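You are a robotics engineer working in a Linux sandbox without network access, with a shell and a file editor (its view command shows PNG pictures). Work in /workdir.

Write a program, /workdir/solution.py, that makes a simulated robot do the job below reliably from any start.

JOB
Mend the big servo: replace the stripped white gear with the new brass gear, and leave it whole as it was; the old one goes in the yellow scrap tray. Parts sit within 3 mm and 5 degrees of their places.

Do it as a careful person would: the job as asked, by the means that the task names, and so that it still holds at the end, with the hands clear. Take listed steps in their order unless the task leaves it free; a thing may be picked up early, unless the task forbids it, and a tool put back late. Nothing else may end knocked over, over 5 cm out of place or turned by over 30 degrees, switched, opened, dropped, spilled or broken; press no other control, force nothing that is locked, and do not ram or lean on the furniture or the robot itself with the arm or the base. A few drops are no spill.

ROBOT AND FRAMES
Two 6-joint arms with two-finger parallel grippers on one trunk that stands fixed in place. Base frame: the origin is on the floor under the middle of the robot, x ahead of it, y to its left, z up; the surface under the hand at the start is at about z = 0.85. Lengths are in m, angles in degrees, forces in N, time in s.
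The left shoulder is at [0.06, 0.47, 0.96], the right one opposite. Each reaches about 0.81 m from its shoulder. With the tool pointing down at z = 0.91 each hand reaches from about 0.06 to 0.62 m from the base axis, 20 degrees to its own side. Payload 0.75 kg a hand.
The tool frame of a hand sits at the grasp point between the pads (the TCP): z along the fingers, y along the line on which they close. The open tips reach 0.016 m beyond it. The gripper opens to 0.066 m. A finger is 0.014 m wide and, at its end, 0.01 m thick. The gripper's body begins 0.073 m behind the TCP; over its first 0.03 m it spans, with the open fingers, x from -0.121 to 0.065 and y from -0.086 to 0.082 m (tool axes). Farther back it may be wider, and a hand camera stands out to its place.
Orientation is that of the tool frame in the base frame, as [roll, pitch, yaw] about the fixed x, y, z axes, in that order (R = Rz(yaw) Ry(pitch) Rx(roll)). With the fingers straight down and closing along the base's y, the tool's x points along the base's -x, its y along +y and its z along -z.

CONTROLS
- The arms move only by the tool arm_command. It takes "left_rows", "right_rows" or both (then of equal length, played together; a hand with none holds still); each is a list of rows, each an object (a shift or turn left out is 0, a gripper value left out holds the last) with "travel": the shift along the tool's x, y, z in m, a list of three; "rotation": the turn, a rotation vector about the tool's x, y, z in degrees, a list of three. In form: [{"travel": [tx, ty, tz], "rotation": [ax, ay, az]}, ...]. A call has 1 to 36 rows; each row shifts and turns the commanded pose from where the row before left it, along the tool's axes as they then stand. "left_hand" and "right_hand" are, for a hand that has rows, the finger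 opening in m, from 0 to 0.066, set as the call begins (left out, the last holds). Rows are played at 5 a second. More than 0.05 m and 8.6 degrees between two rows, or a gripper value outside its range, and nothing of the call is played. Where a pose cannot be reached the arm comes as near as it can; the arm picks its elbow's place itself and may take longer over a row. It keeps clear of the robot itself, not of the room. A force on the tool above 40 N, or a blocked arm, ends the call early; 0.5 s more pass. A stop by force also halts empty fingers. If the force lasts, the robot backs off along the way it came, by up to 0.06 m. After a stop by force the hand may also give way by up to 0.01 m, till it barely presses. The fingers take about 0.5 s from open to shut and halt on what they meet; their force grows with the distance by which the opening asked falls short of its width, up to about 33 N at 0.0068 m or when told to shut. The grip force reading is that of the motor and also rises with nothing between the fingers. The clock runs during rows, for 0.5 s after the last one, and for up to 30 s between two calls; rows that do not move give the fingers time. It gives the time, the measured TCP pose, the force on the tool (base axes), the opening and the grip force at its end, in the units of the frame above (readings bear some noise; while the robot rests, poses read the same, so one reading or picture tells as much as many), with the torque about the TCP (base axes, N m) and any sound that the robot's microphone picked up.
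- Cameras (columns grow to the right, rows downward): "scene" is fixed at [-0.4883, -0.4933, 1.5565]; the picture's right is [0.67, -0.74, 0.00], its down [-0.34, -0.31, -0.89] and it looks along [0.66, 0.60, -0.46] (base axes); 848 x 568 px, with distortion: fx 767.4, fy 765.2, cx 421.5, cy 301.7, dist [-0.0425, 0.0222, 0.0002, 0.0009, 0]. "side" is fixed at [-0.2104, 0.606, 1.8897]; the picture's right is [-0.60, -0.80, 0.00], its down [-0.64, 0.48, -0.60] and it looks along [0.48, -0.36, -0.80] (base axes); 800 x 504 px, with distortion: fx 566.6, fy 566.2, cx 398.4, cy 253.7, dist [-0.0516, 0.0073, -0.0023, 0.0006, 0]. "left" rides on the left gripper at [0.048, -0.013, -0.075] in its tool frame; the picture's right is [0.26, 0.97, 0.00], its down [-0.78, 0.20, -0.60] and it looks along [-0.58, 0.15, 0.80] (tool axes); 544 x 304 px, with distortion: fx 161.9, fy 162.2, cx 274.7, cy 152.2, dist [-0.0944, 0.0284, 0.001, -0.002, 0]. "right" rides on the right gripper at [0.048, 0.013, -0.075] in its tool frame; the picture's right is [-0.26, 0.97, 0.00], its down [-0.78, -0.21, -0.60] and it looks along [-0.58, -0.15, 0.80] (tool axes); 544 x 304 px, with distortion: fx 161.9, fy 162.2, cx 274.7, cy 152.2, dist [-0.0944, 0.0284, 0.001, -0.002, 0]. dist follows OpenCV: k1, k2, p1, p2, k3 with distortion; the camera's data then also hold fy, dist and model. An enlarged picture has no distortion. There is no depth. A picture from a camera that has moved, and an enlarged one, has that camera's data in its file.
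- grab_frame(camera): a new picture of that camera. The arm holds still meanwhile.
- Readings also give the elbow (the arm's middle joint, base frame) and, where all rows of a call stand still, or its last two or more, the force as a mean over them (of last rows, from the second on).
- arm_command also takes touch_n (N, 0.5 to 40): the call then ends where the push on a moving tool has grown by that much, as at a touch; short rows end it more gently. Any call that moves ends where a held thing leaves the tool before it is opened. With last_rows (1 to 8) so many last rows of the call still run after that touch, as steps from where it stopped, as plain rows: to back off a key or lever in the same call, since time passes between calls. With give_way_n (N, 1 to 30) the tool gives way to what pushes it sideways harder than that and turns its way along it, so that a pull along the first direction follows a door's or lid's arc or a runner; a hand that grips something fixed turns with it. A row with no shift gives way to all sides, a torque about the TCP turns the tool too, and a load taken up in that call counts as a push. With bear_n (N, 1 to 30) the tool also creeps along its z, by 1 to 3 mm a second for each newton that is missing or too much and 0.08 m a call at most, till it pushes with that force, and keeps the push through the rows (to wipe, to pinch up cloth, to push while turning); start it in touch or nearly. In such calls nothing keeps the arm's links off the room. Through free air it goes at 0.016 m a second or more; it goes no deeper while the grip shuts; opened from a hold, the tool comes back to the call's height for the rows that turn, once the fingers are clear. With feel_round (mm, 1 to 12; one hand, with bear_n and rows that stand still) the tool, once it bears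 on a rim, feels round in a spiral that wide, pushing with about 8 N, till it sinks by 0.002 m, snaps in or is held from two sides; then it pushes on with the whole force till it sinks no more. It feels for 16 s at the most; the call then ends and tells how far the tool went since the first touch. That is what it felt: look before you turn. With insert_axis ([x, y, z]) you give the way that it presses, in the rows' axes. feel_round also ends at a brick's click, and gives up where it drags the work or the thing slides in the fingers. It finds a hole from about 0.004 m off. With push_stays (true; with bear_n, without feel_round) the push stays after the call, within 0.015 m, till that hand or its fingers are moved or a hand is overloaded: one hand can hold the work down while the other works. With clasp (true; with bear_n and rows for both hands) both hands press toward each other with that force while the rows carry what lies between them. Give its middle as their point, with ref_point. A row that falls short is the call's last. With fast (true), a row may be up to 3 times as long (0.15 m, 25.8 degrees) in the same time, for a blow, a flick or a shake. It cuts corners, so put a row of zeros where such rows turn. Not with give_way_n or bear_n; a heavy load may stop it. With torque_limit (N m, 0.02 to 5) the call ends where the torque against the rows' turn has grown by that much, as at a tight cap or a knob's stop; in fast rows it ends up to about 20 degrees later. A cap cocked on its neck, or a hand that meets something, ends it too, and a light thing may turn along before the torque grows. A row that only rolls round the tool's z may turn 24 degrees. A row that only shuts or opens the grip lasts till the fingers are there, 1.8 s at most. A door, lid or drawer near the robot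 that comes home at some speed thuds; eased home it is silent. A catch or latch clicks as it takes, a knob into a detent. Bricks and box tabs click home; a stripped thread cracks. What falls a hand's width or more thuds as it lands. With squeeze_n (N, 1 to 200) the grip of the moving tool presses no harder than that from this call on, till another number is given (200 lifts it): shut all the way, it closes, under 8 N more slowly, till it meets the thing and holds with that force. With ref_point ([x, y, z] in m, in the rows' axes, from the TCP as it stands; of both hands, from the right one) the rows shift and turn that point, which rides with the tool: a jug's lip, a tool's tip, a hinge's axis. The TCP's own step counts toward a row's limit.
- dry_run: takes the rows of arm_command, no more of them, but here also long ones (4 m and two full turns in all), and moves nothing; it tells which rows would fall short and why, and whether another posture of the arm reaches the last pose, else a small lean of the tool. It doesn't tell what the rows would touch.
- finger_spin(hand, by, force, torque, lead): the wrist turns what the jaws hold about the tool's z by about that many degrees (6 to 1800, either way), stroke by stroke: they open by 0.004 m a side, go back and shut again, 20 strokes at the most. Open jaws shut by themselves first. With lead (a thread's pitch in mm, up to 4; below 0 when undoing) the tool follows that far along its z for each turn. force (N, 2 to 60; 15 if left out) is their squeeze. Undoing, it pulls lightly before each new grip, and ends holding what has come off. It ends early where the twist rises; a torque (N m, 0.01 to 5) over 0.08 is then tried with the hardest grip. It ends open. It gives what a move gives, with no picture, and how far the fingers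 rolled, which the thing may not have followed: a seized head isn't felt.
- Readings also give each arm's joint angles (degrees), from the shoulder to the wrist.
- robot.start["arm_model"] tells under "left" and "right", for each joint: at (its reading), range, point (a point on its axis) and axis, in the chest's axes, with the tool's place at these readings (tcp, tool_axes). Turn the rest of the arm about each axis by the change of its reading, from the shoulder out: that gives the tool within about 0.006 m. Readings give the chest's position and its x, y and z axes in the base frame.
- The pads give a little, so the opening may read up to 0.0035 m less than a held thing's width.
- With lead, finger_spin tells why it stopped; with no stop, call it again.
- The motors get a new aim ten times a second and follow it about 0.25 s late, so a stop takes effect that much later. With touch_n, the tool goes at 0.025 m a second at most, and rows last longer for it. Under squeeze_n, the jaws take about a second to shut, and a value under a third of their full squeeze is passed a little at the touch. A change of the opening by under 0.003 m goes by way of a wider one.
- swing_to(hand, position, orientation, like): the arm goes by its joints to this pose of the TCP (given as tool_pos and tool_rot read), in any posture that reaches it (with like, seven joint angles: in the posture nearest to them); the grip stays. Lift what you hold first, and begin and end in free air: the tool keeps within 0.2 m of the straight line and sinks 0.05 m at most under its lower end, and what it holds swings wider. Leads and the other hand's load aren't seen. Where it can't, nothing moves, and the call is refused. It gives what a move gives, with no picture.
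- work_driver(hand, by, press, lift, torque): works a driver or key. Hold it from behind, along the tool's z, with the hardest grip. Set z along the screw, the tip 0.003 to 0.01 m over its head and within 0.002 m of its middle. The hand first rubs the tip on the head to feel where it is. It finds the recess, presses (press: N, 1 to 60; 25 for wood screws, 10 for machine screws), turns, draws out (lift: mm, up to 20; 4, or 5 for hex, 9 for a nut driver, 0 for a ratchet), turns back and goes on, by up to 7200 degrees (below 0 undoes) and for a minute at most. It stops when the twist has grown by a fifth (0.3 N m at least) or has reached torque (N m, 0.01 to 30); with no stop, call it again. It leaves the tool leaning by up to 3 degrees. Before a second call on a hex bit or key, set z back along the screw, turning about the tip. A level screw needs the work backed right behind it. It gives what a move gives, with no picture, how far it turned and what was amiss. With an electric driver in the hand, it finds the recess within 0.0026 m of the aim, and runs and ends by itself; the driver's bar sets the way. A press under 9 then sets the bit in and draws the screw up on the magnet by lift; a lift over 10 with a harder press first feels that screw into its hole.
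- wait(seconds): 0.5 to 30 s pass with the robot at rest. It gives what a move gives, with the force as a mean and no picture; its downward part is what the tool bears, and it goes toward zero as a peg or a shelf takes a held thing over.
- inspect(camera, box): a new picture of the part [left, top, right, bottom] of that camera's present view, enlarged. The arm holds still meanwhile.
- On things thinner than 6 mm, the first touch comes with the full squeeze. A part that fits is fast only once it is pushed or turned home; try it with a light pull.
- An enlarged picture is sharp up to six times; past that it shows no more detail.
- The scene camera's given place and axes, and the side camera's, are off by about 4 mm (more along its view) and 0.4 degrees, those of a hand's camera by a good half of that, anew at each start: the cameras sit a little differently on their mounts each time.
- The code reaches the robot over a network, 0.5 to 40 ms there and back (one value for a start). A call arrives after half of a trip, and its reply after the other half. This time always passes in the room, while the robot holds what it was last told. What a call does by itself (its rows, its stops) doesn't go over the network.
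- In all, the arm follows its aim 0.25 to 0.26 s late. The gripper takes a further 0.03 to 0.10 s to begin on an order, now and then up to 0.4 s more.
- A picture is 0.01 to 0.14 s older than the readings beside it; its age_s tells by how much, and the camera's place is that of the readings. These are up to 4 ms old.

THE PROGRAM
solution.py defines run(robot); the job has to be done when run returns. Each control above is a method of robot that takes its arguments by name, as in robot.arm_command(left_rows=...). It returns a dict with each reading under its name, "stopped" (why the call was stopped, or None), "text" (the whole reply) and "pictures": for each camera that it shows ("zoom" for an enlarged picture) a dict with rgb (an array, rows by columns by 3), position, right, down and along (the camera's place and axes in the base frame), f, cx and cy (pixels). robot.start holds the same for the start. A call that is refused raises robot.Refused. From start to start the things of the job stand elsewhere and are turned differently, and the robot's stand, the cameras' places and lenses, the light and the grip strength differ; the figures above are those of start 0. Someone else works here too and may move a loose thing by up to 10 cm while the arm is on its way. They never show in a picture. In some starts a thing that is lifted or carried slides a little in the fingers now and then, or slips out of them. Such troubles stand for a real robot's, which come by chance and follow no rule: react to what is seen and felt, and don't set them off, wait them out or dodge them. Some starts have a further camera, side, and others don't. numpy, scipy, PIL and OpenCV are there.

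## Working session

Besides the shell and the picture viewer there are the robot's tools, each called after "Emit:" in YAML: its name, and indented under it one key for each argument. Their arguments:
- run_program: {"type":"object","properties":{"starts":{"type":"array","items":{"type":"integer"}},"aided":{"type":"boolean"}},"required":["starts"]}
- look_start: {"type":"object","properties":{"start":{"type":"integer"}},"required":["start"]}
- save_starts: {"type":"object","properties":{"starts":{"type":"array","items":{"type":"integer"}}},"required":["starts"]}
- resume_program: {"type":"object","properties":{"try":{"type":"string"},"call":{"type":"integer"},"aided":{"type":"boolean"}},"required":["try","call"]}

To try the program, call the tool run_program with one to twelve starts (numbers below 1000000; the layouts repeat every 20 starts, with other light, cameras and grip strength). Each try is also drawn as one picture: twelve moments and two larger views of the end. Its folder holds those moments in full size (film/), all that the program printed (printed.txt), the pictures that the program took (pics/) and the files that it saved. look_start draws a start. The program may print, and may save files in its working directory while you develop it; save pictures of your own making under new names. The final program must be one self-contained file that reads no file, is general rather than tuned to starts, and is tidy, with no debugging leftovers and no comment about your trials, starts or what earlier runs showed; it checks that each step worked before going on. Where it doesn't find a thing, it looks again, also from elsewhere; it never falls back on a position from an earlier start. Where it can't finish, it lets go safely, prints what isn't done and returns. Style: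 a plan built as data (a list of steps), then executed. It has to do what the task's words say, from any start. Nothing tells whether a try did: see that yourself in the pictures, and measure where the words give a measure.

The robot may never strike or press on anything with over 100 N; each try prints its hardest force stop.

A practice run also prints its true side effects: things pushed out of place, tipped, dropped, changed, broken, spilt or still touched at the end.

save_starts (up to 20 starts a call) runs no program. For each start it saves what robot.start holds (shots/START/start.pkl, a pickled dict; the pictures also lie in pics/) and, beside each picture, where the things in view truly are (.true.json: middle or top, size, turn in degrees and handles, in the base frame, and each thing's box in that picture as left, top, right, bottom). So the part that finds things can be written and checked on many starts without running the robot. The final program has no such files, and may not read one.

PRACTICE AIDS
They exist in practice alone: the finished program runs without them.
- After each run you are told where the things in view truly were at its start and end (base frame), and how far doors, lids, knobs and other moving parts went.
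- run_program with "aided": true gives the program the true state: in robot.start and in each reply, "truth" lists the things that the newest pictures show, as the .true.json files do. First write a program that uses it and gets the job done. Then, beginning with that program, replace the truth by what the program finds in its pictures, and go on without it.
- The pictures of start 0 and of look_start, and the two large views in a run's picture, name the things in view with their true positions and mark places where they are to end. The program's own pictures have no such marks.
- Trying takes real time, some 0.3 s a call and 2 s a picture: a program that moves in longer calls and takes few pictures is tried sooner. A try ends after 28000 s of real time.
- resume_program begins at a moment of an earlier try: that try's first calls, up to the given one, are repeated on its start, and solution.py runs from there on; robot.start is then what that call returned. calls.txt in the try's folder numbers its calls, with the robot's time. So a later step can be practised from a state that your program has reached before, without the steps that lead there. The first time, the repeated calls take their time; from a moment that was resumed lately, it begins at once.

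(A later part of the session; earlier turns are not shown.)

```bash
cd /workdir && cat src/a_geom.py src/b_model.py src/b_parts.py src/c_vision.py
```

```text
from contextlib import suppress
from itertools import product

import cv2
import numpy as np
from scipy.ndimage import binary_closing, binary_opening, distance_transform_edt, gaussian_filter1d, map_coordinates
from scipy.spatial import ConvexHull
from scipy.spatial.transform import Rotation

MM = 0.001
UP = np.array([0.0, 0.0, 1.0])


class Trouble(Exception):
    """Something did not work out."""


class Blocked(Trouble):
    """The hand has met something."""


class Hopeless(Trouble):
    """Trying again would not help."""


# ---------------------------------------------------------------- poses

def pose(position=(0, 0, 0), rotation=None):
    T = np.eye(4)
    T[:3, 3] = position
    if rotation is not None:
        T[:3, :3] = rotation
    return T


def turn(axis, degrees):
    return Rotation.from_euler(axis, degrees, degrees=True).as_matrix()


def from_rotvec(v):
    return Rotation.from_rotvec(v).as_matrix()


def to_rotvec(R):
    return Rotation.from_matrix(R).as_rotvec()


def apply(T, points):
    return np.asarray(points) @ T[:3, :3].T + T[:3, 3]


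def carried(poses, points):
    """The points as each of the poses places them."""
    return np.einsum('gij,pj->gpi', poses[:, :3, :3], points) + poses[:, None, :3, 3]


def inverse(T):
    return pose(-T[:3, :3].T @ T[:3, 3], T[:3, :3].T)


def shifted(T, by):
    return pose(T[:3, 3] + by, T[:3, :3])


def toward(heading):
    return turn('z', heading)[:, 0]


def yaw_of(T):
    return np.degrees(np.arctan2(T[1, 0] - T[0, 1], T[0, 0] + T[1, 1]))


def tilt_of(T):
    return np.degrees(np.arccos(np.clip(T[2, 2], -1, 1)))


def lean_of(T):
    """How far a hand leans about its closing axis, toward its camera's side."""
    return np.degrees(np.arctan2(-T[..., 2, 0], -T[..., 2, 2]))


def wrapped(angle, period=360.0):
    return (angle + period / 2) % period - period / 2


def length(v):
    return float(np.linalg.norm(v))


def between(A, B, share):
    return pose(A[:3, 3] + share * (B[:3, 3] - A[:3, 3]),
                from_rotvec(share * to_rotvec(B[:3, :3] @ A[:3, :3].T)) @ A[:3, :3])


def apart(A, B):
    """Distance in m and in degrees."""
    return length(B[:3, 3] - A[:3, 3]), np.degrees(length(to_rotvec(B[:3, :3] @ A[:3, :3].T)))


def lack(values, wanted, unit):
    """A cost that grows with the square of what the values fall short by."""
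    return (np.maximum(wanted - values, 0) / unit) ** 2


def millimetres(*values):
    return np.array(values, float) * MM


# ---------------------------------------------------------------- the things, measured in mm

class Shape:
    """Convex pieces of one tone. With no tone it only hides others; a flat marking hides nothing."""

    def __init__(self, name, pieces, tone=None, weight=1.0, seen_where=None):
        self.name, self.pieces, self.tone, self.weight, self.seen_where = name, pieces, tone, weight, seen_where
        corners = np.concatenate(pieces)
        self.solid = np.ptp(corners[:, 2]) > 0
        if self.solid:
            self.faces = np.unique(ConvexHull(corners).equations.round(7), axis=0)

    def placed(self, T):
        return [apply(T, piece) for piece in self.pieces]

    def moved(self, T):
        seen_where = self.seen_where and (lambda points: self.seen_where(apply(inverse(T), points)))
        return Shape(self.name, self.placed(T), self.tone, self.weight, seen_where)

    def blends_with(self, other):
        """Whether this shape's edge is lost where the other lies behind it."""
        if self.solid and other.solid and self.tone == other.tone:
            return True
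        return other.name in {'blue': ('finger',), 'brass': ('tray', 'small wheel', 'pinion')}.get(self.tone, ())

    def gap(self, T, points):
        """How far the points lie outside this shape, when it stands at T."""
        return (apply(inverse(T), points) @ self.faces[:, :3].T + self.faces[:, 3]).max(-1)

    def hides(self, T, eye, points):
        """Which of the points lie clearly behind this shape, when it stands at T."""
        if not self.solid:
            return np.zeros(len(points), bool)
        eye, points = apply(inverse(T), eye), apply(inverse(T), points)
        distance = np.linalg.norm(points - eye, axis=1)
        rate = (points - eye) @ self.faces[:, :3].T / distance[:, None]
        crossing = -(self.faces[:, :3] @ eye + self.faces[:, 3]) / np.where(abs(rate) > 1e-9, rate, 1e-9)
        enters = np.where(rate < -1e-9, crossing, 0).max(1)
        leaves = np.where(rate >= -1e-9, crossing, np.inf).min(1)
        return (enters < leaves) & (enters < distance - 3 * MM)


def prism(outline, *levels):
    return np.array([[x, y, z] for z in levels for x, y in outline], float) * MM


def box(half_x, y0, y1, *levels):
    return prism([(-half_x, y0), (half_x, y0), (half_x, y1), (-half_x, y1)], *levels)


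def disc(x, y, radius, *levels, corners=24):
    angles = np.arange(corners) * 2 * np.pi / corners
    return prism(np.stack([x + radius * np.cos(angles), y + radius * np.sin(angles)], 1), *levels)


def toothed(count, root, tip, root_half, tip_half, *levels):
    tooth = np.array([(root_half, root - 0.2), (tip_half, tip), (-tip_half, tip), (-root_half, root - 0.2)])
    return [disc(0, 0, root, *levels, corners=2 * count)] + [
        prism(tooth @ turn('z', 360 * k / count)[:2, :2].T, *levels) for k in range(count)]


def lattice(xs, ys, zs):
    return np.array(list(product(xs, ys, zs)), float) * MM


def standing(shapes, T):
    return [(shape, T) for shape in shapes]


def corners_of(shapes, T=np.eye(4)):
    return np.concatenate([piece for shape in shapes for piece in shape.placed(T)])


def pieces_of(pairs):
    return [piece for shape, T in pairs for piece in shape.placed(T)]


def finger(side, opening):
    """In the grip frame: the tool's axes, set midway between the edges of the two fingertips."""
    corners = [(-5.15, 0, 0), (5.15, 0, 0), (5.15, 0.5, 0),
               (-19.8, 4, -41), (12.8, 4, -41), (12.8, 20, -41), (-19.8, 20, -41)]
    return (np.array(corners) * MM + [0, opening / 2, 0]) * [1, side, 1]


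def fingers(opening):
    return [Shape('finger', [finger(side, opening)], 'dark', seen_where=lambda p: p[:, 2] > -28 * MM)
            for side in (1, -1)]


def finger_roots(opening):
    root = prism([(-24, 4), (15, 4), (15, 46), (-24, 46)], -38, -62) + [0, opening / 2, 0]
    return [Shape('finger', [root * [1, side, 1]]) for side in (1, -1)]


def hand_skin(opening):
    """Points all over the fingers, their rail, the camera, the motor and the wrist."""
    tip, knuckle = lattice((-6, 6), (0, 4), (0,)), lattice((-37, 22), (5, 27), (-62,))
    one = np.concatenate([tip + share * (knuckle - tip) for share in np.linspace(0, 1, 7)]) + [0, opening / 2, 0]
    return np.concatenate([one, one * [1, -1, 1],
                           lattice((-30, 28), (-86, -57, -28, 0, 28, 57, 86), (-85, -120)),
                           lattice((65,), (-35, -10, 15), (-90, -112)),
                           lattice((-70, -100, -128), (-28, 0, 28), (-115, -165)),
                           disc(0, 0, 38, -170, -245, corners=8)])


# The servo's frame has its origin amid the top of the blue case, with the output shaft toward -y.
# A loose part's frame has its origin amid its underside.

BENCH = -50 * MM
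PLATE = 6 * MM
SHAFT = (0, -19)
PIN = (0, 1.1)
SIDES = (1, -1)

PLATES = [Shape('plate', [box(42, -62, 62, -44, -50)]), Shape('plate', [lattice((-53, -9), (93, 137), (-44, -50))])]
MOUNT = ([Shape('block', [box(15, 38 * end, 50.1 * end, -20.5, -44)], 'pale',
                seen_where=lambda points: abs(points[:, 1]) > 39 * MM) for end in SIDES]
         + [Shape('screw', [disc(8.06 * side, 44.33 * end, 3.04, -20)], 'dark') for side in SIDES for end in SIDES]
         + [Shape('screw', [disc(32.3 * side, 52.3 * end, 3.47, -44)], 'grey') for side in SIDES for end in SIDES]
         + [Shape('case', [box(19, -38, 38, -0.1, -44)]), Shape('spare pin', [disc(-31, 115, 3, -30, -44, corners=8)])]
         + PLATES)
WORKS = ([Shape('top', [box(18.6, -37.6, 37.6, 0)], 'blue'),
          Shape('pinion', [disc(0, 18.5, 4.3, 8, 16)]),
          Shape('output gear', [disc(*SHAFT, 14.7, 0.5, 7.5)])]
         + [Shape('dowel', [disc(14 * side, 33.1, 2.1, 0, 4.2)], 'not blue', 0.5) for side in SIDES])
OUTPUT_SHAFT = [Shape('shaft', [disc(*SHAFT, 4, 7.5, 34)])]

COVER = [Shape('cover', [box(19, -38, 38, 0, 24)], 'dark', 0.4),
         Shape('lid', [box(18.93, -38, 38, 24)], 'blue'),
         Shape('hole', [disc(0, -19.15, 4.6, 24.05)], 'not blue')]
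HORN = ([Shape('horn', [np.concatenate([disc(0, 0, 16, 7.8, 15.3, corners=48), disc(0, 0, 15.3, 16, corners=48)])],
               'red'),
         Shape('hub', [disc(0, 0, 8, 0, 8)]),
         Shape('hole', [disc(0, 0, 4.2, -0.01)], 'dark')]
        + [Shape('hole', [disc(11.05 * np.sin(a), 11.05 * np.cos(a), 0.97, 16.01, corners=12)], 'dark')
           for a in np.arange(6) * np.pi / 3])
TRAY = [Shape('tray', [np.concatenate([disc(32 * side, 42 * end, radius, level, corners=16) for side in SIDES
                                       for end in SIDES for radius, level in ((6.5, 0), (8, 25))])], 'yellow')]
TRAY_FLOOR = 4 * MM
TRAY_WALLS = ([Shape('wall', [lattice((37 * side, 40 * side), (-50, 50), (0, 25))]) for side in SIDES]
              + [Shape('wall', [box(40, 47 * end, 50 * end, 0, 25)]) for end in SIDES])


def gear(tone):
    return [Shape('wheel', toothed(30, 12.49, 13.93, 0.88, 0.39, 7.96, 16), tone),
            Shape('hole', [disc(0, 0, 1.88, 16)], 'dark'),
            Shape('hole', [disc(0, 0, 1.88, 0)], 'dark'),
            Shape('small wheel', [disc(0, 0, 6, 0, 8)])]


# ---------------------------------------------------------------- pictures

GLARE = 0.45


def tone_map(rgb, tone):
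    """A picture in which things of that tone are brighter than what lies round them."""
    r, g, b = rgb[..., 0], rgb[..., 1], rgb[..., 2]
    if tone == 'dark':
        return -(r + g + b) / 3
    if tone == 'blue':
        return b - r
    if tone == 'not blue':
        return r - b
    if tone == 'red':
        return r - g
    if tone == 'white':
        return 2 * np.minimum(r, b) - r
    if tone == 'grey':
        return 100 * (b + 15) / (r + 25)
    if tone == 'pale':
        return b - 0.6 * r
    if tone == 'yellow':
        share = cv2.GaussianBlur((g - b) / (g + b + 20), (0, 0), 0.8)
        return 200 * np.clip(share / np.percentile(share, 99.5), 0.36, 0.6)
    return 0.8 * g - 1.2 * b


def colour_mask(rgb, colour):
    """The pixels of that colour, judged against the well lit wood in the same picture."""
    smooth = cv2.GaussianBlur(rgb, (0, 0), 0.7) + 4
    r, g, b = np.moveaxis(smooth, -1, 0)
    warmth = (r - b) * ((r > g) & (r < 1.5 * g) & (r < 2.4 * b))
    wood = smooth[warmth >= np.percentile(warmth[warmth >= min(8, warmth.max())], 50)]
    r, g, b = np.moveaxis(smooth / np.median(wood, axis=0), -1, 0)
    return {'wood': (r > 0.78 * b) & (r > 0.31),
            'red': (r > 1.6 * g) & (r > 1.3 * b),
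            'yellow': (g > 1.28 * b) & (g > 0.85 * r) | (g > 1.8 * b) & (g > 0.65 * r),
            'white': (r < 0.81 * b) & (r > 0.5 * b) & (b > 0.7),
            'dim': (r < 0.83 * b) & (r > 0.35 * b) & (r < 0.62),
            'black': (r < 0.9 * b) & (r > 0.35 * b) & (r < 0.28)}[colour]


class View:
    """One picture without distortion, and where its camera stood."""

    def __init__(self, picture):
        self.f, self.centre = picture['f'], np.array([picture['cx'], picture['cy']])
        rgb = picture['rgb']
        if 'dist' in picture:
            given = np.array([[self.f, 0, self.centre[0]], [0, picture['fy'], self.centre[1]], [0, 0, 1]])
            square = np.array([[self.f, 0, self.centre[0]], [0, self.f, self.centre[1]], [0, 0, 1]])
            rgb = cv2.undistort(np.ascontiguousarray(rgb), given, np.array(picture['dist'], float), None, square)
        self.rgb = rgb.astype(np.float32)
        self.size = np.array(rgb.shape[1::-1])
        self.place = camera_place(picture)
        self.tones = {}

    def tone(self, name):
        if name not in self.tones:
            self.tones[name] = tone_map(self.rgb, name)
        return self.tones[name]

    def project(self, points):
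        local = apply(inverse(self.place), points)
        return self.centre + self.f * local[..., :2] / np.maximum(local[..., 2:], 0.004)

    def depth(self, point):
        return float((point - self.place[:3, 3]) @ self.place[:3, 2])

    def shows(self, pixels, margin=0):
        return np.all((pixels >= margin) & (pixels <= self.size - 1 - margin), axis=-1)

    def on_level(self, pixels, z):
        """Where the rays through these pixels meet the level z."""
        flat = (np.asarray(pixels, float) - self.centre) / self.f
        rays = np.concatenate([flat, np.ones_like(flat[..., :1])], -1) @ self.place[:3, :3].T
        return self.place[:3, 3] + rays * (z - self.place[2, 3]) / np.minimum(rays[..., 2:], -1e-3)

    def mask(self, pieces, grow=0):
        """The pixels that these convex pieces (corners in the room) cover."""
        canvas = np.zeros(self.size[::-1], np.uint8)
        for piece in pieces:
            hull = cv2.convexHull(np.clip(self.project(piece), -4000, 4000).astype(np.float32))
            cv2.fillConvexPoly(canvas, np.round(hull * 16).astype(np.int32), 1, shift=4)
        if grow:
            canvas = cv2.dilate(canvas, cv2.getStructuringElement(cv2.MORPH_ELLIPSE, (2 * grow + 1,) * 2))
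        return canvas.astype(bool)

    def patches(self, mask, level, smallest, largest):
        """The places on that level of the mask's patches of a fitting size."""
        _, _, stats, middles = cv2.connectedComponentsWithStats(mask.astype(np.uint8))
        return [point for point, (_, _, width, height, area) in zip(self.on_level(middles[1:], level), stats[1:])
                for pixel in [self.depth(point) / self.f]
                if smallest < np.sqrt(area) * pixel and max(width, height) * pixel < largest]

    def pick(self, image, pixels):
        index = np.clip(np.round(pixels).astype(int), 0, self.size - 1)
        return image[index[..., 1], index[..., 0]]


class Patch:
    """The main patch of one colour near a point, as far as the given pieces leave it free."""

    def __init__(self, view, colour, point, pieces):
        self.view, self.point, self.free = view, point, ~view.mask(pieces, 2)
        coloured = binary_opening(colour_mask(view.rgb, colour) & self.free, iterations=2)
        count, labels, stats, middles = cv2.connectedComponentsWithStats(coloured.astype(np.uint8))
        distances = np.linalg.norm(middles - view.project(point), axis=1) * view.depth(point) / view.f
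        canvas = np.zeros(labels.shape, np.uint8)
        if count > 1:
            main = 1 + np.argmax(stats[1:, cv2.CC_STAT_AREA] / (1 + (distances[1:] / 0.01) ** 2))
            cv2.fillConvexPoly(canvas, cv2.convexHull(cv2.findNonZero((labels == main).astype(np.uint8))), 1)
        self.inside = canvas.astype(bool) & self.free

    def covered(self, corners):
        return self.view.mask([corners]) & self.free

    def centred(self, corners, T):
        """T, shifted on its level so that these corners, placed by it, come over the patch."""
        masks = self.inside, self.covered(apply(T, corners))
        if not all(mask.any() for mask in masks):
            return T
        here, there = self.view.on_level([np.argwhere(mask).mean(0)[::-1] for mask in masks], T[2, 3])
        return shifted(T, here - there)

    def match(self, corners):
        """How well the patch agrees with the outline of these corners, from 0 to 1; little of it may be unseen."""
        covered = self.covered(corners)
        whole = cv2.contourArea(cv2.convexHull(self.view.project(corners).astype(np.float32)))
        return (covered & self.inside).sum() / max((covered | self.inside).sum(), 0.75 * whole, 1)


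def camera_place(picture):
    axes = np.array([picture['right'], picture['down'], picture['along']]).T
    return pose(picture['position'], Rotation.from_matrix(axes).as_matrix())


class Camera:
    """One of the cameras."""

    def __init__(self, robot, name):
        self.robot, self.name, self.lens = robot, name, robot.start['pictures'][name]
        self.place = camera_place(self.lens)

    def look(self, points=None, zoom=6.0):
        """A new picture that holds these points, enlarged as far as they allow."""
        size = np.array(self.lens['rgb'].shape[1::-1], float)
        low, high = np.zeros(2), size
        if points is not None:
            local = apply(inverse(self.place), np.reshape(points, (-1, 3)))
            flat = np.clip(local[:, :2] / np.maximum(local[:, 2:], 0.01), -1.8, 1.8)
            square = np.minimum((flat ** 2).sum(1, keepdims=True), 3.0)
            k1, k2 = self.lens.get('dist', [0, 0])[:2]
            pixels = self.lens['f'] * flat * (1 + k1 * square + k2 * square ** 2) + [self.lens['cx'], self.lens['cy']]
            low, high = np.clip(pixels.min(0) - 6, 0, size), np.clip(pixels.max(0) + 6, 0, size)
            half = np.maximum(high - low, size / zoom) / 2
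            middle = np.clip((low + high) / 2, half, size - half)
            low, high = middle - half, middle + half
        reply = self.robot.inspect(camera=self.name, box=[int(round(v)) for v in (*low, *high)])
        return View(reply['pictures']['zoom'])


# ---------------------------------------------------------------- fitting a model's outline to pictures

class Outline:
    """The points of one shape's silhouette that a view can show; others are (shape, pose) pairs round it.

    The cover's glossy lid only shows its own tone when it faces the camera.
    """

    def __init__(self, view, shape, T, others, spacing):
        ends = []
        for piece in shape.pieces:
            pixels = view.project(apply(T, piece)).astype(np.float32)
            hull = cv2.convexHull(pixels, clockwise=False, returnPoints=False)[:, 0]
            ends.append(np.stack([piece[hull], piece[np.roll(hull, -1)]], 1))
        ends = np.concatenate(ends)
        pixels = view.project(apply(T, ends))
        along = pixels[:, 1] - pixels[:, 0]
        spans = np.linalg.norm(along, axis=1) + 1e-9
        total = np.concatenate([[0], np.cumsum(spans)])
        marks = np.arange(spacing / 2, total[-1], min(spacing, total[-1] / 12))
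        edge = np.searchsorted(total, marks) - 1
        share = ((marks - total[edge]) / spans[edge])[:, None]
        points = ends[edge, 0] + share * (ends[edge, 1] - ends[edge, 0])
        normals = np.stack([along[edge, 1], -along[edge, 0]], 1) / spans[edge, None]
        pixels = view.project(apply(T, points))
        keep = view.shows(pixels, 4)
        alike = pieces_of([(other, place) for other, place in others if shape.blends_with(other)])
        if alike or len(shape.pieces) > 1:
            keep &= ~view.pick(view.mask(alike + shape.placed(T)), pixels + 2.5 * normals)
        across = normals @ view.place[:3, :2].T * 1.2 * MM
        probes = apply(T, points) + np.array([across, -across])
        for other, place in others:
            keep &= ~other.hides(place, view.place[:3, 3], probes.reshape(-1, 3)).reshape(2, -1).any(0)
        if shape.seen_where is not None:
            keep &= shape.seen_where(points)
        if shape.name == 'lid':
            sight = view.place[:3, 3] - T[:3, 3]
            keep &= sight @ T[:3, 2] > GLARE * length(sight)
        self.view, self.shape = view, shape
        self.points, self.normals, self.pixels = points[keep], normals[keep], pixels[keep]

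    def slopes(self, offsets, blur):
        """How steeply the shape's tone falls outward, at these offsets along each normal."""
        sideways = self.normals[:, ::-1] * [1, -1]
        grid = (self.pixels[:, None, None] + offsets[None, :, None, None] * self.normals[:, None, None]
                + np.array([-1.0, 0.0, 1.0])[None, None, :, None] * sideways[:, None, None])
        values = map_coordinates(self.view.tone(self.shape.tone), [grid[..., 1], grid[..., 0]],
                                 order=1, mode='nearest').mean(-1)
        step = offsets[1] - offsets[0]
        return -gaussian_filter1d(values, blur / step, axis=1, order=1, mode='nearest') / step

    def search(self, reach):
        """Finds the edge near each point; sets its pixel and how far it is trusted."""
        offsets = np.arange(-reach - 3, reach + 3.01, 0.5)
        slopes = self.slopes(offsets, 0.8 + reach / 15)
        peaks = np.zeros_like(slopes)
        middle = slopes[:, 1:-1]
        peaks[:, 1:-1] = middle * ((middle >= slopes[:, :-2]) & (middle > slopes[:, 2:]))
        nearness = np.exp(-0.5 * (offsets / reach) ** 2) * (abs(offsets) <= reach)
        best = np.clip(np.argmax(peaks * nearness, axis=1), 1, len(offsets) - 2)
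        rows = np.arange(len(best))
        before, top, after = slopes[rows, best - 1], slopes[rows, best], slopes[rows, best + 1]
        fraction = np.clip(0.5 * (before - after) / np.minimum(before - 2 * top + after, -1e-6), -0.5, 0.5)
        self.found = self.pixels + (offsets[best] + 0.5 * fraction)[:, None] * self.normals
        strength = (peaks * (nearness > 0))[rows, best]
        self.trust = np.clip((strength - 0.8) / 2.5, 0, 1)


def outlines(views, shapes, T, others, spacing=3.0):
    """The visible silhouettes of a model at pose T."""
    lines = [Outline(view, shape, T, [(s, T) for s in shapes if s is not shape] + list(others), spacing)
             for view in views for shape in shapes if shape.tone]
    return [line for line in lines if len(line.points)]


def slide(view, shapes, T, others, reach):
    """Moves T across the view, by up to reach pixels, to where its outline meets the most edges."""
    steps = np.arange(-reach, reach + 1, max(1.0, reach / 25))
    shifts = np.stack(np.meshgrid(steps, steps), -1).reshape(-1, 2)
    votes = np.zeros(len(shifts))
    free = ~view.mask([piece for shape, place in others if shape.name == 'finger' for piece in shape.placed(place)], 3)
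    for outline in outlines([view], shapes, T, [], spacing=5.0):
        smooth = cv2.GaussianBlur(view.tone(outline.shape.tone), (0, 0), 1.0 + reach / 25)
        slope = np.stack(np.gradient(smooth)[::-1], -1) * free[..., None]
        slope /= np.linalg.norm(slope, axis=-1, keepdims=True) + 2.0
        pixels = outline.pixels[:, None] + shifts[None]
        fall = -np.einsum('psk,pk->ps', view.pick(slope, pixels), outline.normals) * view.shows(pixels)
        votes += outline.shape.weight * (np.maximum(fall, 0) ** 2).sum(0)
    best = shifts[np.argmax(votes * (1 - 0.1 * (shifts ** 2).sum(1) / reach ** 2))]
    return shifted(T, view.place[:3, :2] @ best * view.depth(T[:3, 3]) / view.f)


class Fit:
    """A model's pose, and the share and count of the points of its visible outline that lie on edges of the picture.

    `holes` counts such points round its holes, less those that lie on no edge.
    """

    def __init__(self, T, support=0.0, count=0, holes=0):
        self.T, self.support, self.count, self.holes = T, support, count, holes

    def score(self):
        return self.support * self.count

    def good(self, support=0.6, count=25):
        return self.support >= support and self.count >= count


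def fit(views, shapes, T, others=(), reaches=(8, 5, 3, 2), shift_sd=0.01, turn_sd=(5, 5, 5), prior=None):
    """Refines T so that the model's outline lies on the pictures' edges; it is held loosely to the prior."""
    prior = T if prior is None else prior
    stiffness = 1 / np.concatenate([np.broadcast_to(shift_sd, 3), np.radians(turn_sd)]) ** 2
    for reach in reaches:
        lines = outlines(views, shapes, T, others)
        if not lines:
            return Fit(T)
        for line in lines:
            line.search(reach)
        trust = np.concatenate([line.trust * line.shape.weight for line in lines])
        for step in range(5):
            misses, rows = [], []
            for line in lines:
                points, view = apply(T, line.points), line.view
                pixels = view.project(points)
                misses.append(np.sum((line.found - pixels) * line.normals, 1))
                pull = np.concatenate([view.f * line.normals,
                                       -np.sum((pixels - view.centre) * line.normals, 1)[:, None]], 1)
                pull = pull @ view.place[:3, :3].T / ((points - view.place[:3, 3]) @ view.place[:3, 2])[:, None]
                rows.append(np.concatenate([pull, np.cross(points - T[:3, 3], pull)], 1))
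            gap, J = np.concatenate(misses), np.concatenate(rows)
            weight = trust / (1 + (gap / (reach * (0.5 if step < 2 else 0.25))) ** 2) ** 2
            drift = np.concatenate([T[:3, 3] - prior[:3, 3], to_rotvec(T[:3, :3] @ prior[:3, :3].T)])
            change = np.linalg.solve(J.T @ (J * weight[:, None]) + np.diag(stiffness),
                                     J.T @ (weight * gap) - stiffness * drift)
            T = pose(T[:3, 3] + change[:3], from_rotvec(change[3:]) @ T[:3, :3])
    hits = (abs(gap) < 1.2) & (np.concatenate([line.trust for line in lines]) > 0.2)
    shapes = [line.shape for line in lines for _ in line.points]
    return Fit(T, float(np.average(hits, weights=[shape.weight for shape in shapes])), int(hits.sum()),
               sum(1 if hit else -1 for hit, shape in zip(hits, shapes) if shape.name == 'hole'))


def locate(view, shapes, T, others, within, turn_sd=(5, 5, 5), enough=0.9):
    """Fits a model that may stand up to within from T, from several first guesses if need be."""
    reach = max(int(within * view.f / view.depth(T[:3, 3])), 4)
    spread = np.ptp(np.clip(view.project(corners_of(shapes, T)), 0, view.size), axis=0).max()
    reaches = [wide for wide in (28, 20, 14) if wide < 0.7 * reach * spread / view.f] + [10, 7, 5, 3, 2]
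    leans = [np.zeros(3), *(0.7 * np.diag(turn_sd)), *(-0.7 * np.diag(turn_sd))]
    best = Fit(T)
    for lean in leans:
        guess = slide(view, shapes, pose(T[:3, 3], from_rotvec(np.radians(lean)) @ T[:3, :3]), others, reach)
        found = fit([view], shapes, guess, others, reaches, within, turn_sd, prior=T)
        if found.score() > best.score():
            best = found
        if best.good(enough):
            break
    return best
```

```bash
cd /workdir && cat src/d_arm.py src/e_hand.py src/f_bench.py src/g_things.py
```

```text
# ---------------------------------------------------------------- moving an arm

class Linkage:
    """The six joints of one arm."""

    JOINTS = [0, 1, 3, 4, 5, 6]

    def __init__(self, model, chest):
        self.zero = np.radians(np.array(model['at'])[self.JOINTS])
        self.limits = np.radians(np.array(model['range'])[self.JOINTS])
        self.points = apply(chest, np.array(model['point'])[self.JOINTS])
        axes = np.array(model['axis'])[self.JOINTS] @ chest[:3, :3].T
        self.axes = axes / np.linalg.norm(axes, axis=1, keepdims=True)
        self.tool = chest @ pose(model['tcp'], Rotation.from_matrix(np.array(model['tool_axes']).T).as_matrix())

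    def forward(self, angles):
        """The tool's pose, and how it changes with each joint."""
        T, axes, points = np.eye(4), [], []
        turns = from_rotvec(self.axes * (angles - self.zero)[:, None])
        for axis, point, R in zip(self.axes, self.points, turns):
            axes.append(T[:3, :3] @ axis)
            points.append(apply(T, point))
            T = T @ pose(point - R @ point, R)
        T = T @ self.tool
        return T, np.vstack([np.cross(axes, T[:3, 3] - np.array(points)).T, np.array(axes).T])

    def solve(self, T, angles):
        """The joint angles, near the given ones, that bring the tool to T or closest to it."""
        for _ in range(30):
            now, J = self.forward(angles)
            error = np.concatenate([T[:3, 3] - now[:3, 3], to_rotvec(T[:3, :3] @ now[:3, :3].T)])
            if abs(error).max() < 1e-6:
                break
            step = np.linalg.solve(J.T @ J + 1e-5 * np.eye(6), J.T @ error)
            angles = angles + step * min(1.0, 0.3 / (abs(step).max() + 1e-12))
            angles = np.clip(angles, self.limits[:, 0], self.limits[:, 1])
        return angles


class Arm:
    """Moves one arm to poses as its motors read them.

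    A joint only turns once its aim leads it by some slack, so that is added in the direction of travel.
    The sag that is left is learnt from where each move ends.
    """

    WRIST, BOTH_LINKS = millimetres(0, 0, -216), 0.606
    SLACK = np.radians([0.1, 0.7, 0.4, 0.12, 0.25, 0.15])
    STIFFNESS = 320
    NOTICED = np.radians([0.04, 0.1, 0.15, 0.1, 0.15, 0.2])

    def __init__(self, robot, side):
        self.robot, self.side, self.heard = robot, side, []
        start = robot.start
        self.linkage = Linkage(start['arm_model'][side], pose(start['chest position'], np.array(start['chest axes']).T))
        self.shoulder = self.linkage.points[1]
        self.note(start)
        self.aim = self.tool
        self.sag, self.ways = np.zeros(6), np.zeros(6)

    def note(self, reply):
        self.reply = reply
        self.heard += [line for line in reply['text'].split('\n') if line.startswith('heard')]
        rotation = Rotation.from_euler('xyz', reply[self.side + '_tool_rot'], degrees=True).as_matrix()
        self.opening = reply[self.side + '_gripper_width']
        self.stands_at(pose(reply[self.side + '_tool_pos'], rotation),
                       np.radians(np.array(reply[self.side + '_joint angles'])[Linkage.JOINTS]))
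        return reply

    def stands_at(self, tool, rough_angles):
        self.tool, self.angles = tool, self.linkage.solve(tool, rough_angles)

    def play(self, aims, **options):
        """Takes the aim through these poses."""
        rows = []
        for aim in aims:
            distance, angle = apart(self.aim, aim)
            count = int(max(distance / 0.045, angle / 8)) + 1
            for target in [between(self.aim, aim, (k + 1) / count) for k in range(count)]:
                step = inverse(self.aim) @ target
                rows.append({'travel': step[:3, 3].round(7).tolist(),
                             'rotation': np.degrees(to_rotvec(step[:3, :3])).round(5).tolist()})
                self.aim = target
        for first in range(0, len(rows), 36):
            reply = self.note(self.robot.arm_command(**{self.side + '_rows': rows[first:first + 36]}, **options))
            if reply['stopped']:
                self.aim = self.tool
                raise Trouble(f'the {self.side} arm stopped: {reply["stopped"]}')

    def follow(self, poses, learn=0.6, **options):
        """Takes the tool through these poses."""
        aims, angles = [], self.angles
        for T in poses:
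            before, angles = angles, self.linkage.solve(T, angles)
            share = np.clip(abs(angles - before) * len(poses) / self.NOTICED - 0.5, 0, 1)
            self.ways += share * (np.sign(angles - before) - self.ways)
            aims.append(self.linkage.forward(angles + self.sag + self.SLACK * self.ways)[0])
        self.play(aims + aims[-1:], **options)
        self.sag += learn * np.clip(angles - self.angles, -0.03, 0.03)

    def push(self, sag):
        """Roughly the force that comes of the change from that sag, if the tool has not given way to it."""
        shift = length(self.linkage.forward(self.angles)[1][:3] @ (self.sag - sag))
        return self.STIFFNESS * shift / max(length(self.tool[:3, 3] - self.shoulder), 0.35) ** 2

    def bearing(self, T):
        out = T[..., :2, 3] - self.shoulder[:2]
        return np.degrees(np.arctan2(out[..., 1], out[..., 0]))

    def wrist(self, T):
        """With the hand at T: the wrist's distance from the shoulder, its bend, and the roll of the last joint."""
        out = T[..., :3, :3] @ self.WRIST + T[..., :3, 3] - self.shoulder
        distance = np.linalg.norm(out, axis=-1, keepdims=True)
        out /= distance
        above = (UP - out * out[..., 2:]) / np.sqrt(np.maximum(1 - out[..., 2:] ** 2, 1e-9))
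        straight = np.minimum(distance / self.BOTH_LINKS, 1)
        forearm = np.einsum('...ij,...i->j...', T[..., :3, :3], out * straight - above * np.sqrt(1 - straight ** 2))
        bend = np.arctan2(np.hypot(forearm[0], forearm[1]), forearm[2])
        return distance[..., 0], np.degrees(bend), np.degrees(np.arctan2(-forearm[1], -forearm[0]))

    def roll(self, T):
        return self.wrist(T)[2]

    def course(self, A, B, step=0.02):
        """Poses along the straight way from A to B; the wrist rolls round the side on which it has no stop."""
        spin = self.roll(B) - self.roll(A) + wrapped(self.bearing(B) - self.bearing(A))
        unspun = pose(B[:3, 3], turn('z', -spin) @ B[:3, :3])
        distance, angle = apart(A, unspun)
        count = int(max(distance / step, np.hypot(angle, spin) / 6)) + 1
        poses = [between(A, unspun, (k + 1) / count) for k in range(count)]
        return [pose(T[:3, 3], turn('z', spin * (k + 1) / count) @ T[:3, :3]) for k, T in enumerate(poses)]


# ---------------------------------------------------------------- the working hand

TIPS = pose(millimetres(3, -1.3, 16))
WIDE_OPEN = 0.066
EMPTY = 5 * MM


def grip_rotation(heading, lean):
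    """Fingers down, the camera's side toward the heading, and the wrist leaning that way (or back, below 0)."""
    return turn('z', heading) @ turn('y', lean) @ np.diag([1.0, -1.0, -1.0])


class Hand:
    """The left hand, moved by its grip frame. What its camera sees corrects what the motors read."""

    def __init__(self, robot):
        self.arm, self.camera = Arm(robot, 'left'), Camera(robot, 'left')
        self.mount = inverse(self.arm.tool) @ self.camera.place
        self.tips, self.offset, self.twist = TIPS, np.zeros(3), np.eye(3)

    @property
    def pose(self):
        T = self.arm.tool @ self.tips
        return pose(T[:3, 3] + self.offset, self.twist @ T[:3, :3])

    @property
    def eye(self):
        return self.pose @ inverse(self.tips) @ self.mount

    def as_read(self, G):
        return pose(G[:3, 3] - self.offset, self.twist.T @ G[:3, :3]) @ inverse(self.tips)

    def correct(self, seen, true):
        """Takes up the error by which a fixed thing was seen off its place."""
        G, T = true @ inverse(seen) @ self.pose, self.arm.tool @ self.tips
        self.offset, self.twist = G[:3, 3] - T[:3, 3], G[:3, :3] @ T[:3, :3].T

    def shapes(self, eye=None):
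        """The fingers as they stand now, or as they stood when the camera was there."""
        G = self.pose if eye is None else eye @ inverse(self.mount) @ self.tips
        return standing(fingers(self.arm.opening) + finger_roots(self.arm.opening), G)

    def look(self, points=None, zoom=6.0):
        """A new picture. The arm may still be settling, so its pose is read anew from the camera's place."""
        self.camera.place = self.eye
        view = self.camera.look(points, zoom)
        self.arm.stands_at(view.place @ inverse(self.mount), self.arm.angles)
        view.place = self.eye
        return view

    def look_at_fingers(self):
        return self.look(corners_of(fingers(WIDE_OPEN), self.pose), 2)

    def calibrate(self, views):
        """Measures where the open fingertips lie before the camera, against the brightest of several backgrounds."""
        view = views[-1]
        view.rgb = np.max([other.rgb for other in views], 0)
        found = locate(view, fingers(self.arm.opening), self.pose, [], 8 * MM, (0.1, 0.1, 0.1), 0.8)
        if not found.good(0.6):
            raise Trouble('the fingertips were not made out')
        self.tips = self.tips @ inverse(self.pose) @ found.T

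    def stretch(self, grips):
        """How hard it is for the arm to hold each of these poses; 0 is at ease."""
        distance, bend, roll = self.arm.wrist(pose(-self.offset) @ grips)
        return (lack(0.57, distance, 3 * MM) + lack(0.585, distance, 0.7 * MM)
                + lack(bend, 25, 1.5) + lack(118, bend, 1) + lack(157, abs(roll), 1))

    def follow(self, grips, **options):
        self.arm.follow([self.as_read(G) for G in grips], **options)

    def move(self, G, step=0.02, **options):
        self.follow(self.arm.course(self.pose, G, step), **options)

    def reach(self, G, within, tries=4):
        """Moves, and corrects until the hand is there; height may be off three times as far."""
        sag = self.arm.sag.copy()
        for _ in range(tries):
            miss = G[:3, 3] - self.pose[:3, 3]
            if length(miss[:2]) < within and abs(miss[2]) < 3 * within and apart(G, self.pose)[1] < 1:
                return
            self.move(G)
            if self.arm.push(sag) > 20:
                self.arm.sag = sag
                raise Blocked('something is in the way of the hand')

    def open_to(self, opening, rows=3):
        self.arm.play([self.arm.aim] * rows, left_hand=min(opening, WIDE_OPEN))


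# ---------------------------------------------------------------- room on the bench

def gaps(clouds, known):
    """How near each cloud of points comes to the known shapes."""
    return np.min([shape.gap(T, clouds).min(1) for shape, T in known if shape.solid and shape not in PLATES], 0)


class Bench:
    """A map of the bench top round the servo.

    Whatever hides its wood is taken to be tall, but to lean back from the front edge as an easel does.
    So is whatever lies unseen far behind that edge.
    """

    CELL, SPAN, OPEN_DEPTH, EASEL = 5 * MM, 0.4, 0.3, np.radians(56)

    def __init__(self, servo):
        self.level = servo[2, 3] + BENCH
        self.corner = servo[:2, 3] - self.SPAN
        steps = np.arange(0, 2 * self.SPAN, self.CELL)
        xs, ys = np.meshgrid(self.corner[0] + steps, self.corner[1] + steps, indexing='ij')
        self.cells = np.stack([xs, ys, np.full_like(xs, self.level)], -1)
        self.wood, self.other = np.zeros((2, *xs.shape), bool)
        self.room = self.bare = np.full(xs.shape, self.SPAN)
        self.ground = self.level + PLATE * np.any([shape.gap(servo, self.cells + UP * MM) < 0 for shape in PLATES], 0)
        self.front = self.corner[0]

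    def note(self, view, known):
        """Adds what a wide picture from the hand shows above the knuckles and beside the known shapes."""
        pixels = view.project(self.cells)
        seen = view.shows(pixels, 2) & (pixels[..., 1] < 0.65 * view.size[1])
        seen &= ~view.pick(view.mask(pieces_of(known), 5), pixels)
        wood = view.pick(colour_mask(view.rgb, 'wood'), pixels)
        self.wood |= seen & wood
        self.other |= seen & ~wood
        front = int(np.median(np.argmax(self.wood, 0)[self.wood.any(0)]))
        self.front = self.corner[0] + front * self.CELL
        behind = self.cells[..., 0] - self.front
        tall = binary_closing(binary_opening(self.other & (behind > 20 * MM), np.ones((3, 3))), np.ones((7, 7)))
        tall |= ~self.wood & (behind > self.OPEN_DEPTH)
        self.room = (distance_transform_edt(~tall) - distance_transform_edt(tall)) * self.CELL
        self.bare = distance_transform_edt(self.wood & ~self.other) * self.CELL

    def at(self, layer, points):
        index = np.clip(np.round((points[..., :2] - self.corner) / self.CELL).astype(int), 0, len(layer) - 1)
        return layer[index[..., 0], index[..., 1]]

    def is_open(self, point):
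        """Whether a loose thing could lie at that point."""
        return -20 * MM < point[0] - self.front < self.OPEN_DEPTH + 30 * MM and self.at(self.room, point) > -15 * MM

    def crowding(self, poses, points, known, margin):
        """How badly points that ride with each pose crowd the bench and what stands on it; 0 is at ease."""
        points = carried(poses, points)
        x, _, z = np.moveaxis(points - [self.front, 0, self.level], -1, 0)
        room = np.maximum(self.at(self.room, points), z * np.cos(self.EASEL) - x * np.sin(self.EASEL))
        return (lack(room.min(1), 30 * MM, 4 * MM) + lack(gaps(points, known), margin, 0.08 * margin)
                + lack((points[..., 2] - self.at(self.ground, points)).min(1), 0.4 * margin, 0.05 * margin))


# ---------------------------------------------------------------- the loose things

LEANS = (-38, 48)


def landing(grip, spare):
    """How a part that is so gripped can best be stood down: quarter turns from upright, and the hand's lean."""
    across = abs(grip[2, 1]) > 0.7
    lean = lean_of(turn('y', 90 * across) @ grip[:3, :3])
    return min((turns, np.clip(wrapped(lean + by), *LEANS))
               for turns, by in ((2 * across, 0), (1, 90), (1, -90), (2, 180))
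               if LEANS[0] - spare <= wrapped(lean + by) <= LEANS[1] + spare)


class Thing:
    """Something loose: its model, its colours, and the ways in which it can come to rest.

    It looks the same after a turn by its period; fits start from its `spins`, lest teeth or holes mislead them.
    Its outline also stays the same after a half turn about each of `flips`; only its holes tell those poses apart.
    It is on the 'bench', in the 'hand', in the 'tray', seated on the 'servo', 'askew' on top of it, or 'lost'.
    """

    def __init__(self, name, shapes, colours, period, spins=(0,), tilts=(), flips='', support=0.7):
        self.name, self.shapes, self.colours, self.support = name, shapes, colours.split(), support
        self.period, self.spins, self.tilts = period, spins, tilts
        self.corners = corners_of(shapes)
        self.size = np.ptp(self.corners, axis=0).max()
        body = corners_of(shapes[:1])
        self.middle = (body.min(0) + body.max(0)) / 2
        self.flips = [pose(self.middle, turn(axis, 180)) @ pose(-self.middle) for axis in flips]
        self.where, self.pose = 'lost', None

    def lowest(self, T):
        return apply(T, self.corners)[:, 2].min()

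    def resting(self, rotation, point, level):
        """Its pose when it lies on that level, so turned, with its middle over the point."""
        return pose([*(point - rotation @ self.middle)[:2], level - self.lowest(pose(rotation=rotation))], rotation)

    def rests(self):
        """For each way in which it can rest, upright first, the rotations in which it may be found."""
        yaw = 0 if self.pose is None else yaw_of(self.pose)
        return ([[turn('z', yaw + way) for way in ((0,) if len(self.spins) > 1 else range(-90, 90, 10))]]
                + [[turn('z', way) @ turn(*tilt) for way in range(0, 360, 10)] for tilt in self.tilts])

    def locate(self, view, T, others, within, turn_sd):
        best = Fit(T)
        for spin in self.spins:
            found = locate(view, self.shapes, T @ pose(rotation=turn('z', spin)), others, within, turn_sd,
                           0.8 if len(self.spins) == 1 else 0.0)
            best = max(best, found, key=Fit.score)
            if best.good(self.support + 0.2):
                break
        return best

    def unflipped(self, view, found, others):
        """The fit, or one with the same outline whose holes match the picture clearly better."""
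        flipped = [fit([view], self.shapes, found.T @ flip, others, (4, 3, 2), 2 * MM, (2, 2, 2))
                   for flip in self.flips]
        return max([found] + [other for other in flipped if other.good(self.support) and other.holes > found.holes + 8],
                   key=lambda other: other.holes)

    def identify(self, patch, level, others):
        """Its pose if it is what makes that patch, lying on that level in one of its ways; else None."""
        def match(T):
            return patch.match(apply(T, self.corners))

        merits = {}
        for rotations in self.rests():
            guesses = [patch.centred(self.corners, self.resting(R, patch.point, level)) for R in rotations]
            for T in [T for T in sorted(guesses, key=match, reverse=True)[:4] if match(T) > 0.5]:
                rough = self.locate(patch.view, T, others, 5 * MM, (8, 8, 10))
                found = self.unflipped(patch.view, rough, others)
                if found.good(self.support) and match(found.T) > 0.7 and abs(self.lowest(found.T) - level) < 22 * MM:
                    merits[found] = found.support + match(found.T) - abs(tilt_of(rough.T) - tilt_of(T)) / 150
            if any(merit > self.support + 1.05 and found.holes > 0 for found, merit in merits.items()):
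                break
        return max(merits, key=merits.get).T if merits else None


class Part(Thing):
    """A part of the servo, and how it is best gripped and fitted.

    Its way leads down to its seat, as (shift along the servo, height); its bore engages at the height `entry`.
    Its grips are listed as they differ from the best one.
    """

    def __init__(self, *thing, seat, way, entry, pinch, heading, lean, width, grips, snaps=True, **more):
        super().__init__(*thing, **more)
        self.seat, self.entry = pose(millimetres(*seat)), entry * MM
        self.way = [millimetres(0, aside, height) for aside, height in way]
        self.pinch, self.heading, self.lean, self.width = millimetres(*pinch), heading, lean, width * MM
        self.snaps, self.in_hand, self.tried = snaps, None, []
        self.options = np.array(list(grips))
        self.grips = np.array([self.grip(*option) for option in self.options])
        self.turns = np.array([landing(grip, 5)[0] for grip in self.grips])

    def grip(self, heading=0, lean=0, along=0, across=0):
        """The hand's pose in the part's frame, for a grip that differs by so much from the best one."""
        R = turn('y', across) @ grip_rotation(self.heading + heading, self.lean + lean)
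        return pose(self.pinch + millimetres(0, along, 0) + 5 * MM * R[:, 2], R)

    def grips_at(self, T):
        """The numbers of the grips that come from above when it lies at T, and those grips kept off the ground."""
        grips = T @ self.grips
        usable = np.flatnonzero((abs(grips[:, 2, 1]) < 0.45) & (abs(lean_of(grips) - np.mean(LEANS)) < 48))
        grips = grips[usable]
        grips[:, 2, 3] = np.maximum(grips[:, 2, 3], self.lowest(T) + 2 * MM + 5 * MM * abs(grips[:, 2, 0]))
        return usable, inverse(T) @ grips

    def next_grips(self, T):
        """Some of the grips that bring it on furthest when it lies at T."""
        if tilt_of(T) < 20:
            return [self.grip()]
        usable, grips = self.grips_at(T)
        grips = grips[np.lexsort((abs((T @ grips)[:, 2, 1]).round(1), self.turns[usable]))]
        return grips[:4]


def servo_parts():
    leans = range(-180, 180, 10)
    as_disc = dict(pinch=(0, 0, 12), tilts=[('x', 44), ('x', 90)], flips='x',
                   grips=list(product(range(-180, 180, 12), leans, [0], [0])))
    as_gear = dict(as_disc, seat=(*PIN, 0.3), way=[(5, 48), (5, 27), (5, 23), (0, 21.5)], entry=19, snaps=False,
                   heading=90, lean=20)
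    return (Part('horn', HORN, 'red', 60, (0, 15, -15, 30), seat=(*SHAFT, 26.5), way=[(0, 21.5), (0, 15), (0, 10.5)],
                 entry=8, heading=-90, lean=-10, width=30.5, **as_disc),
            Part('cover', COVER, 'dim black', 360, support=0.65, tilts=[('x', 90), ('y', 90)], flips='xyz',
                 seat=(0, 0, 0), way=[(25, 48), (0, 44), (0, 22), (0, 14.5)], entry=12, pinch=(0, -11, 17),
                 heading=-90, lean=-10, width=37.4, grips=product((-180, 0), leans, (0, -14, 24, 38), (0, 90))),
            Part('white gear', gear('white'), 'white', 12, (0, 4, -4), support=0.45, width=24.8, **as_gear),
            Part('brass gear', gear('brass'), 'yellow', 12, (0, 4, -4), support=0.62, width=25.5, **as_gear))
```

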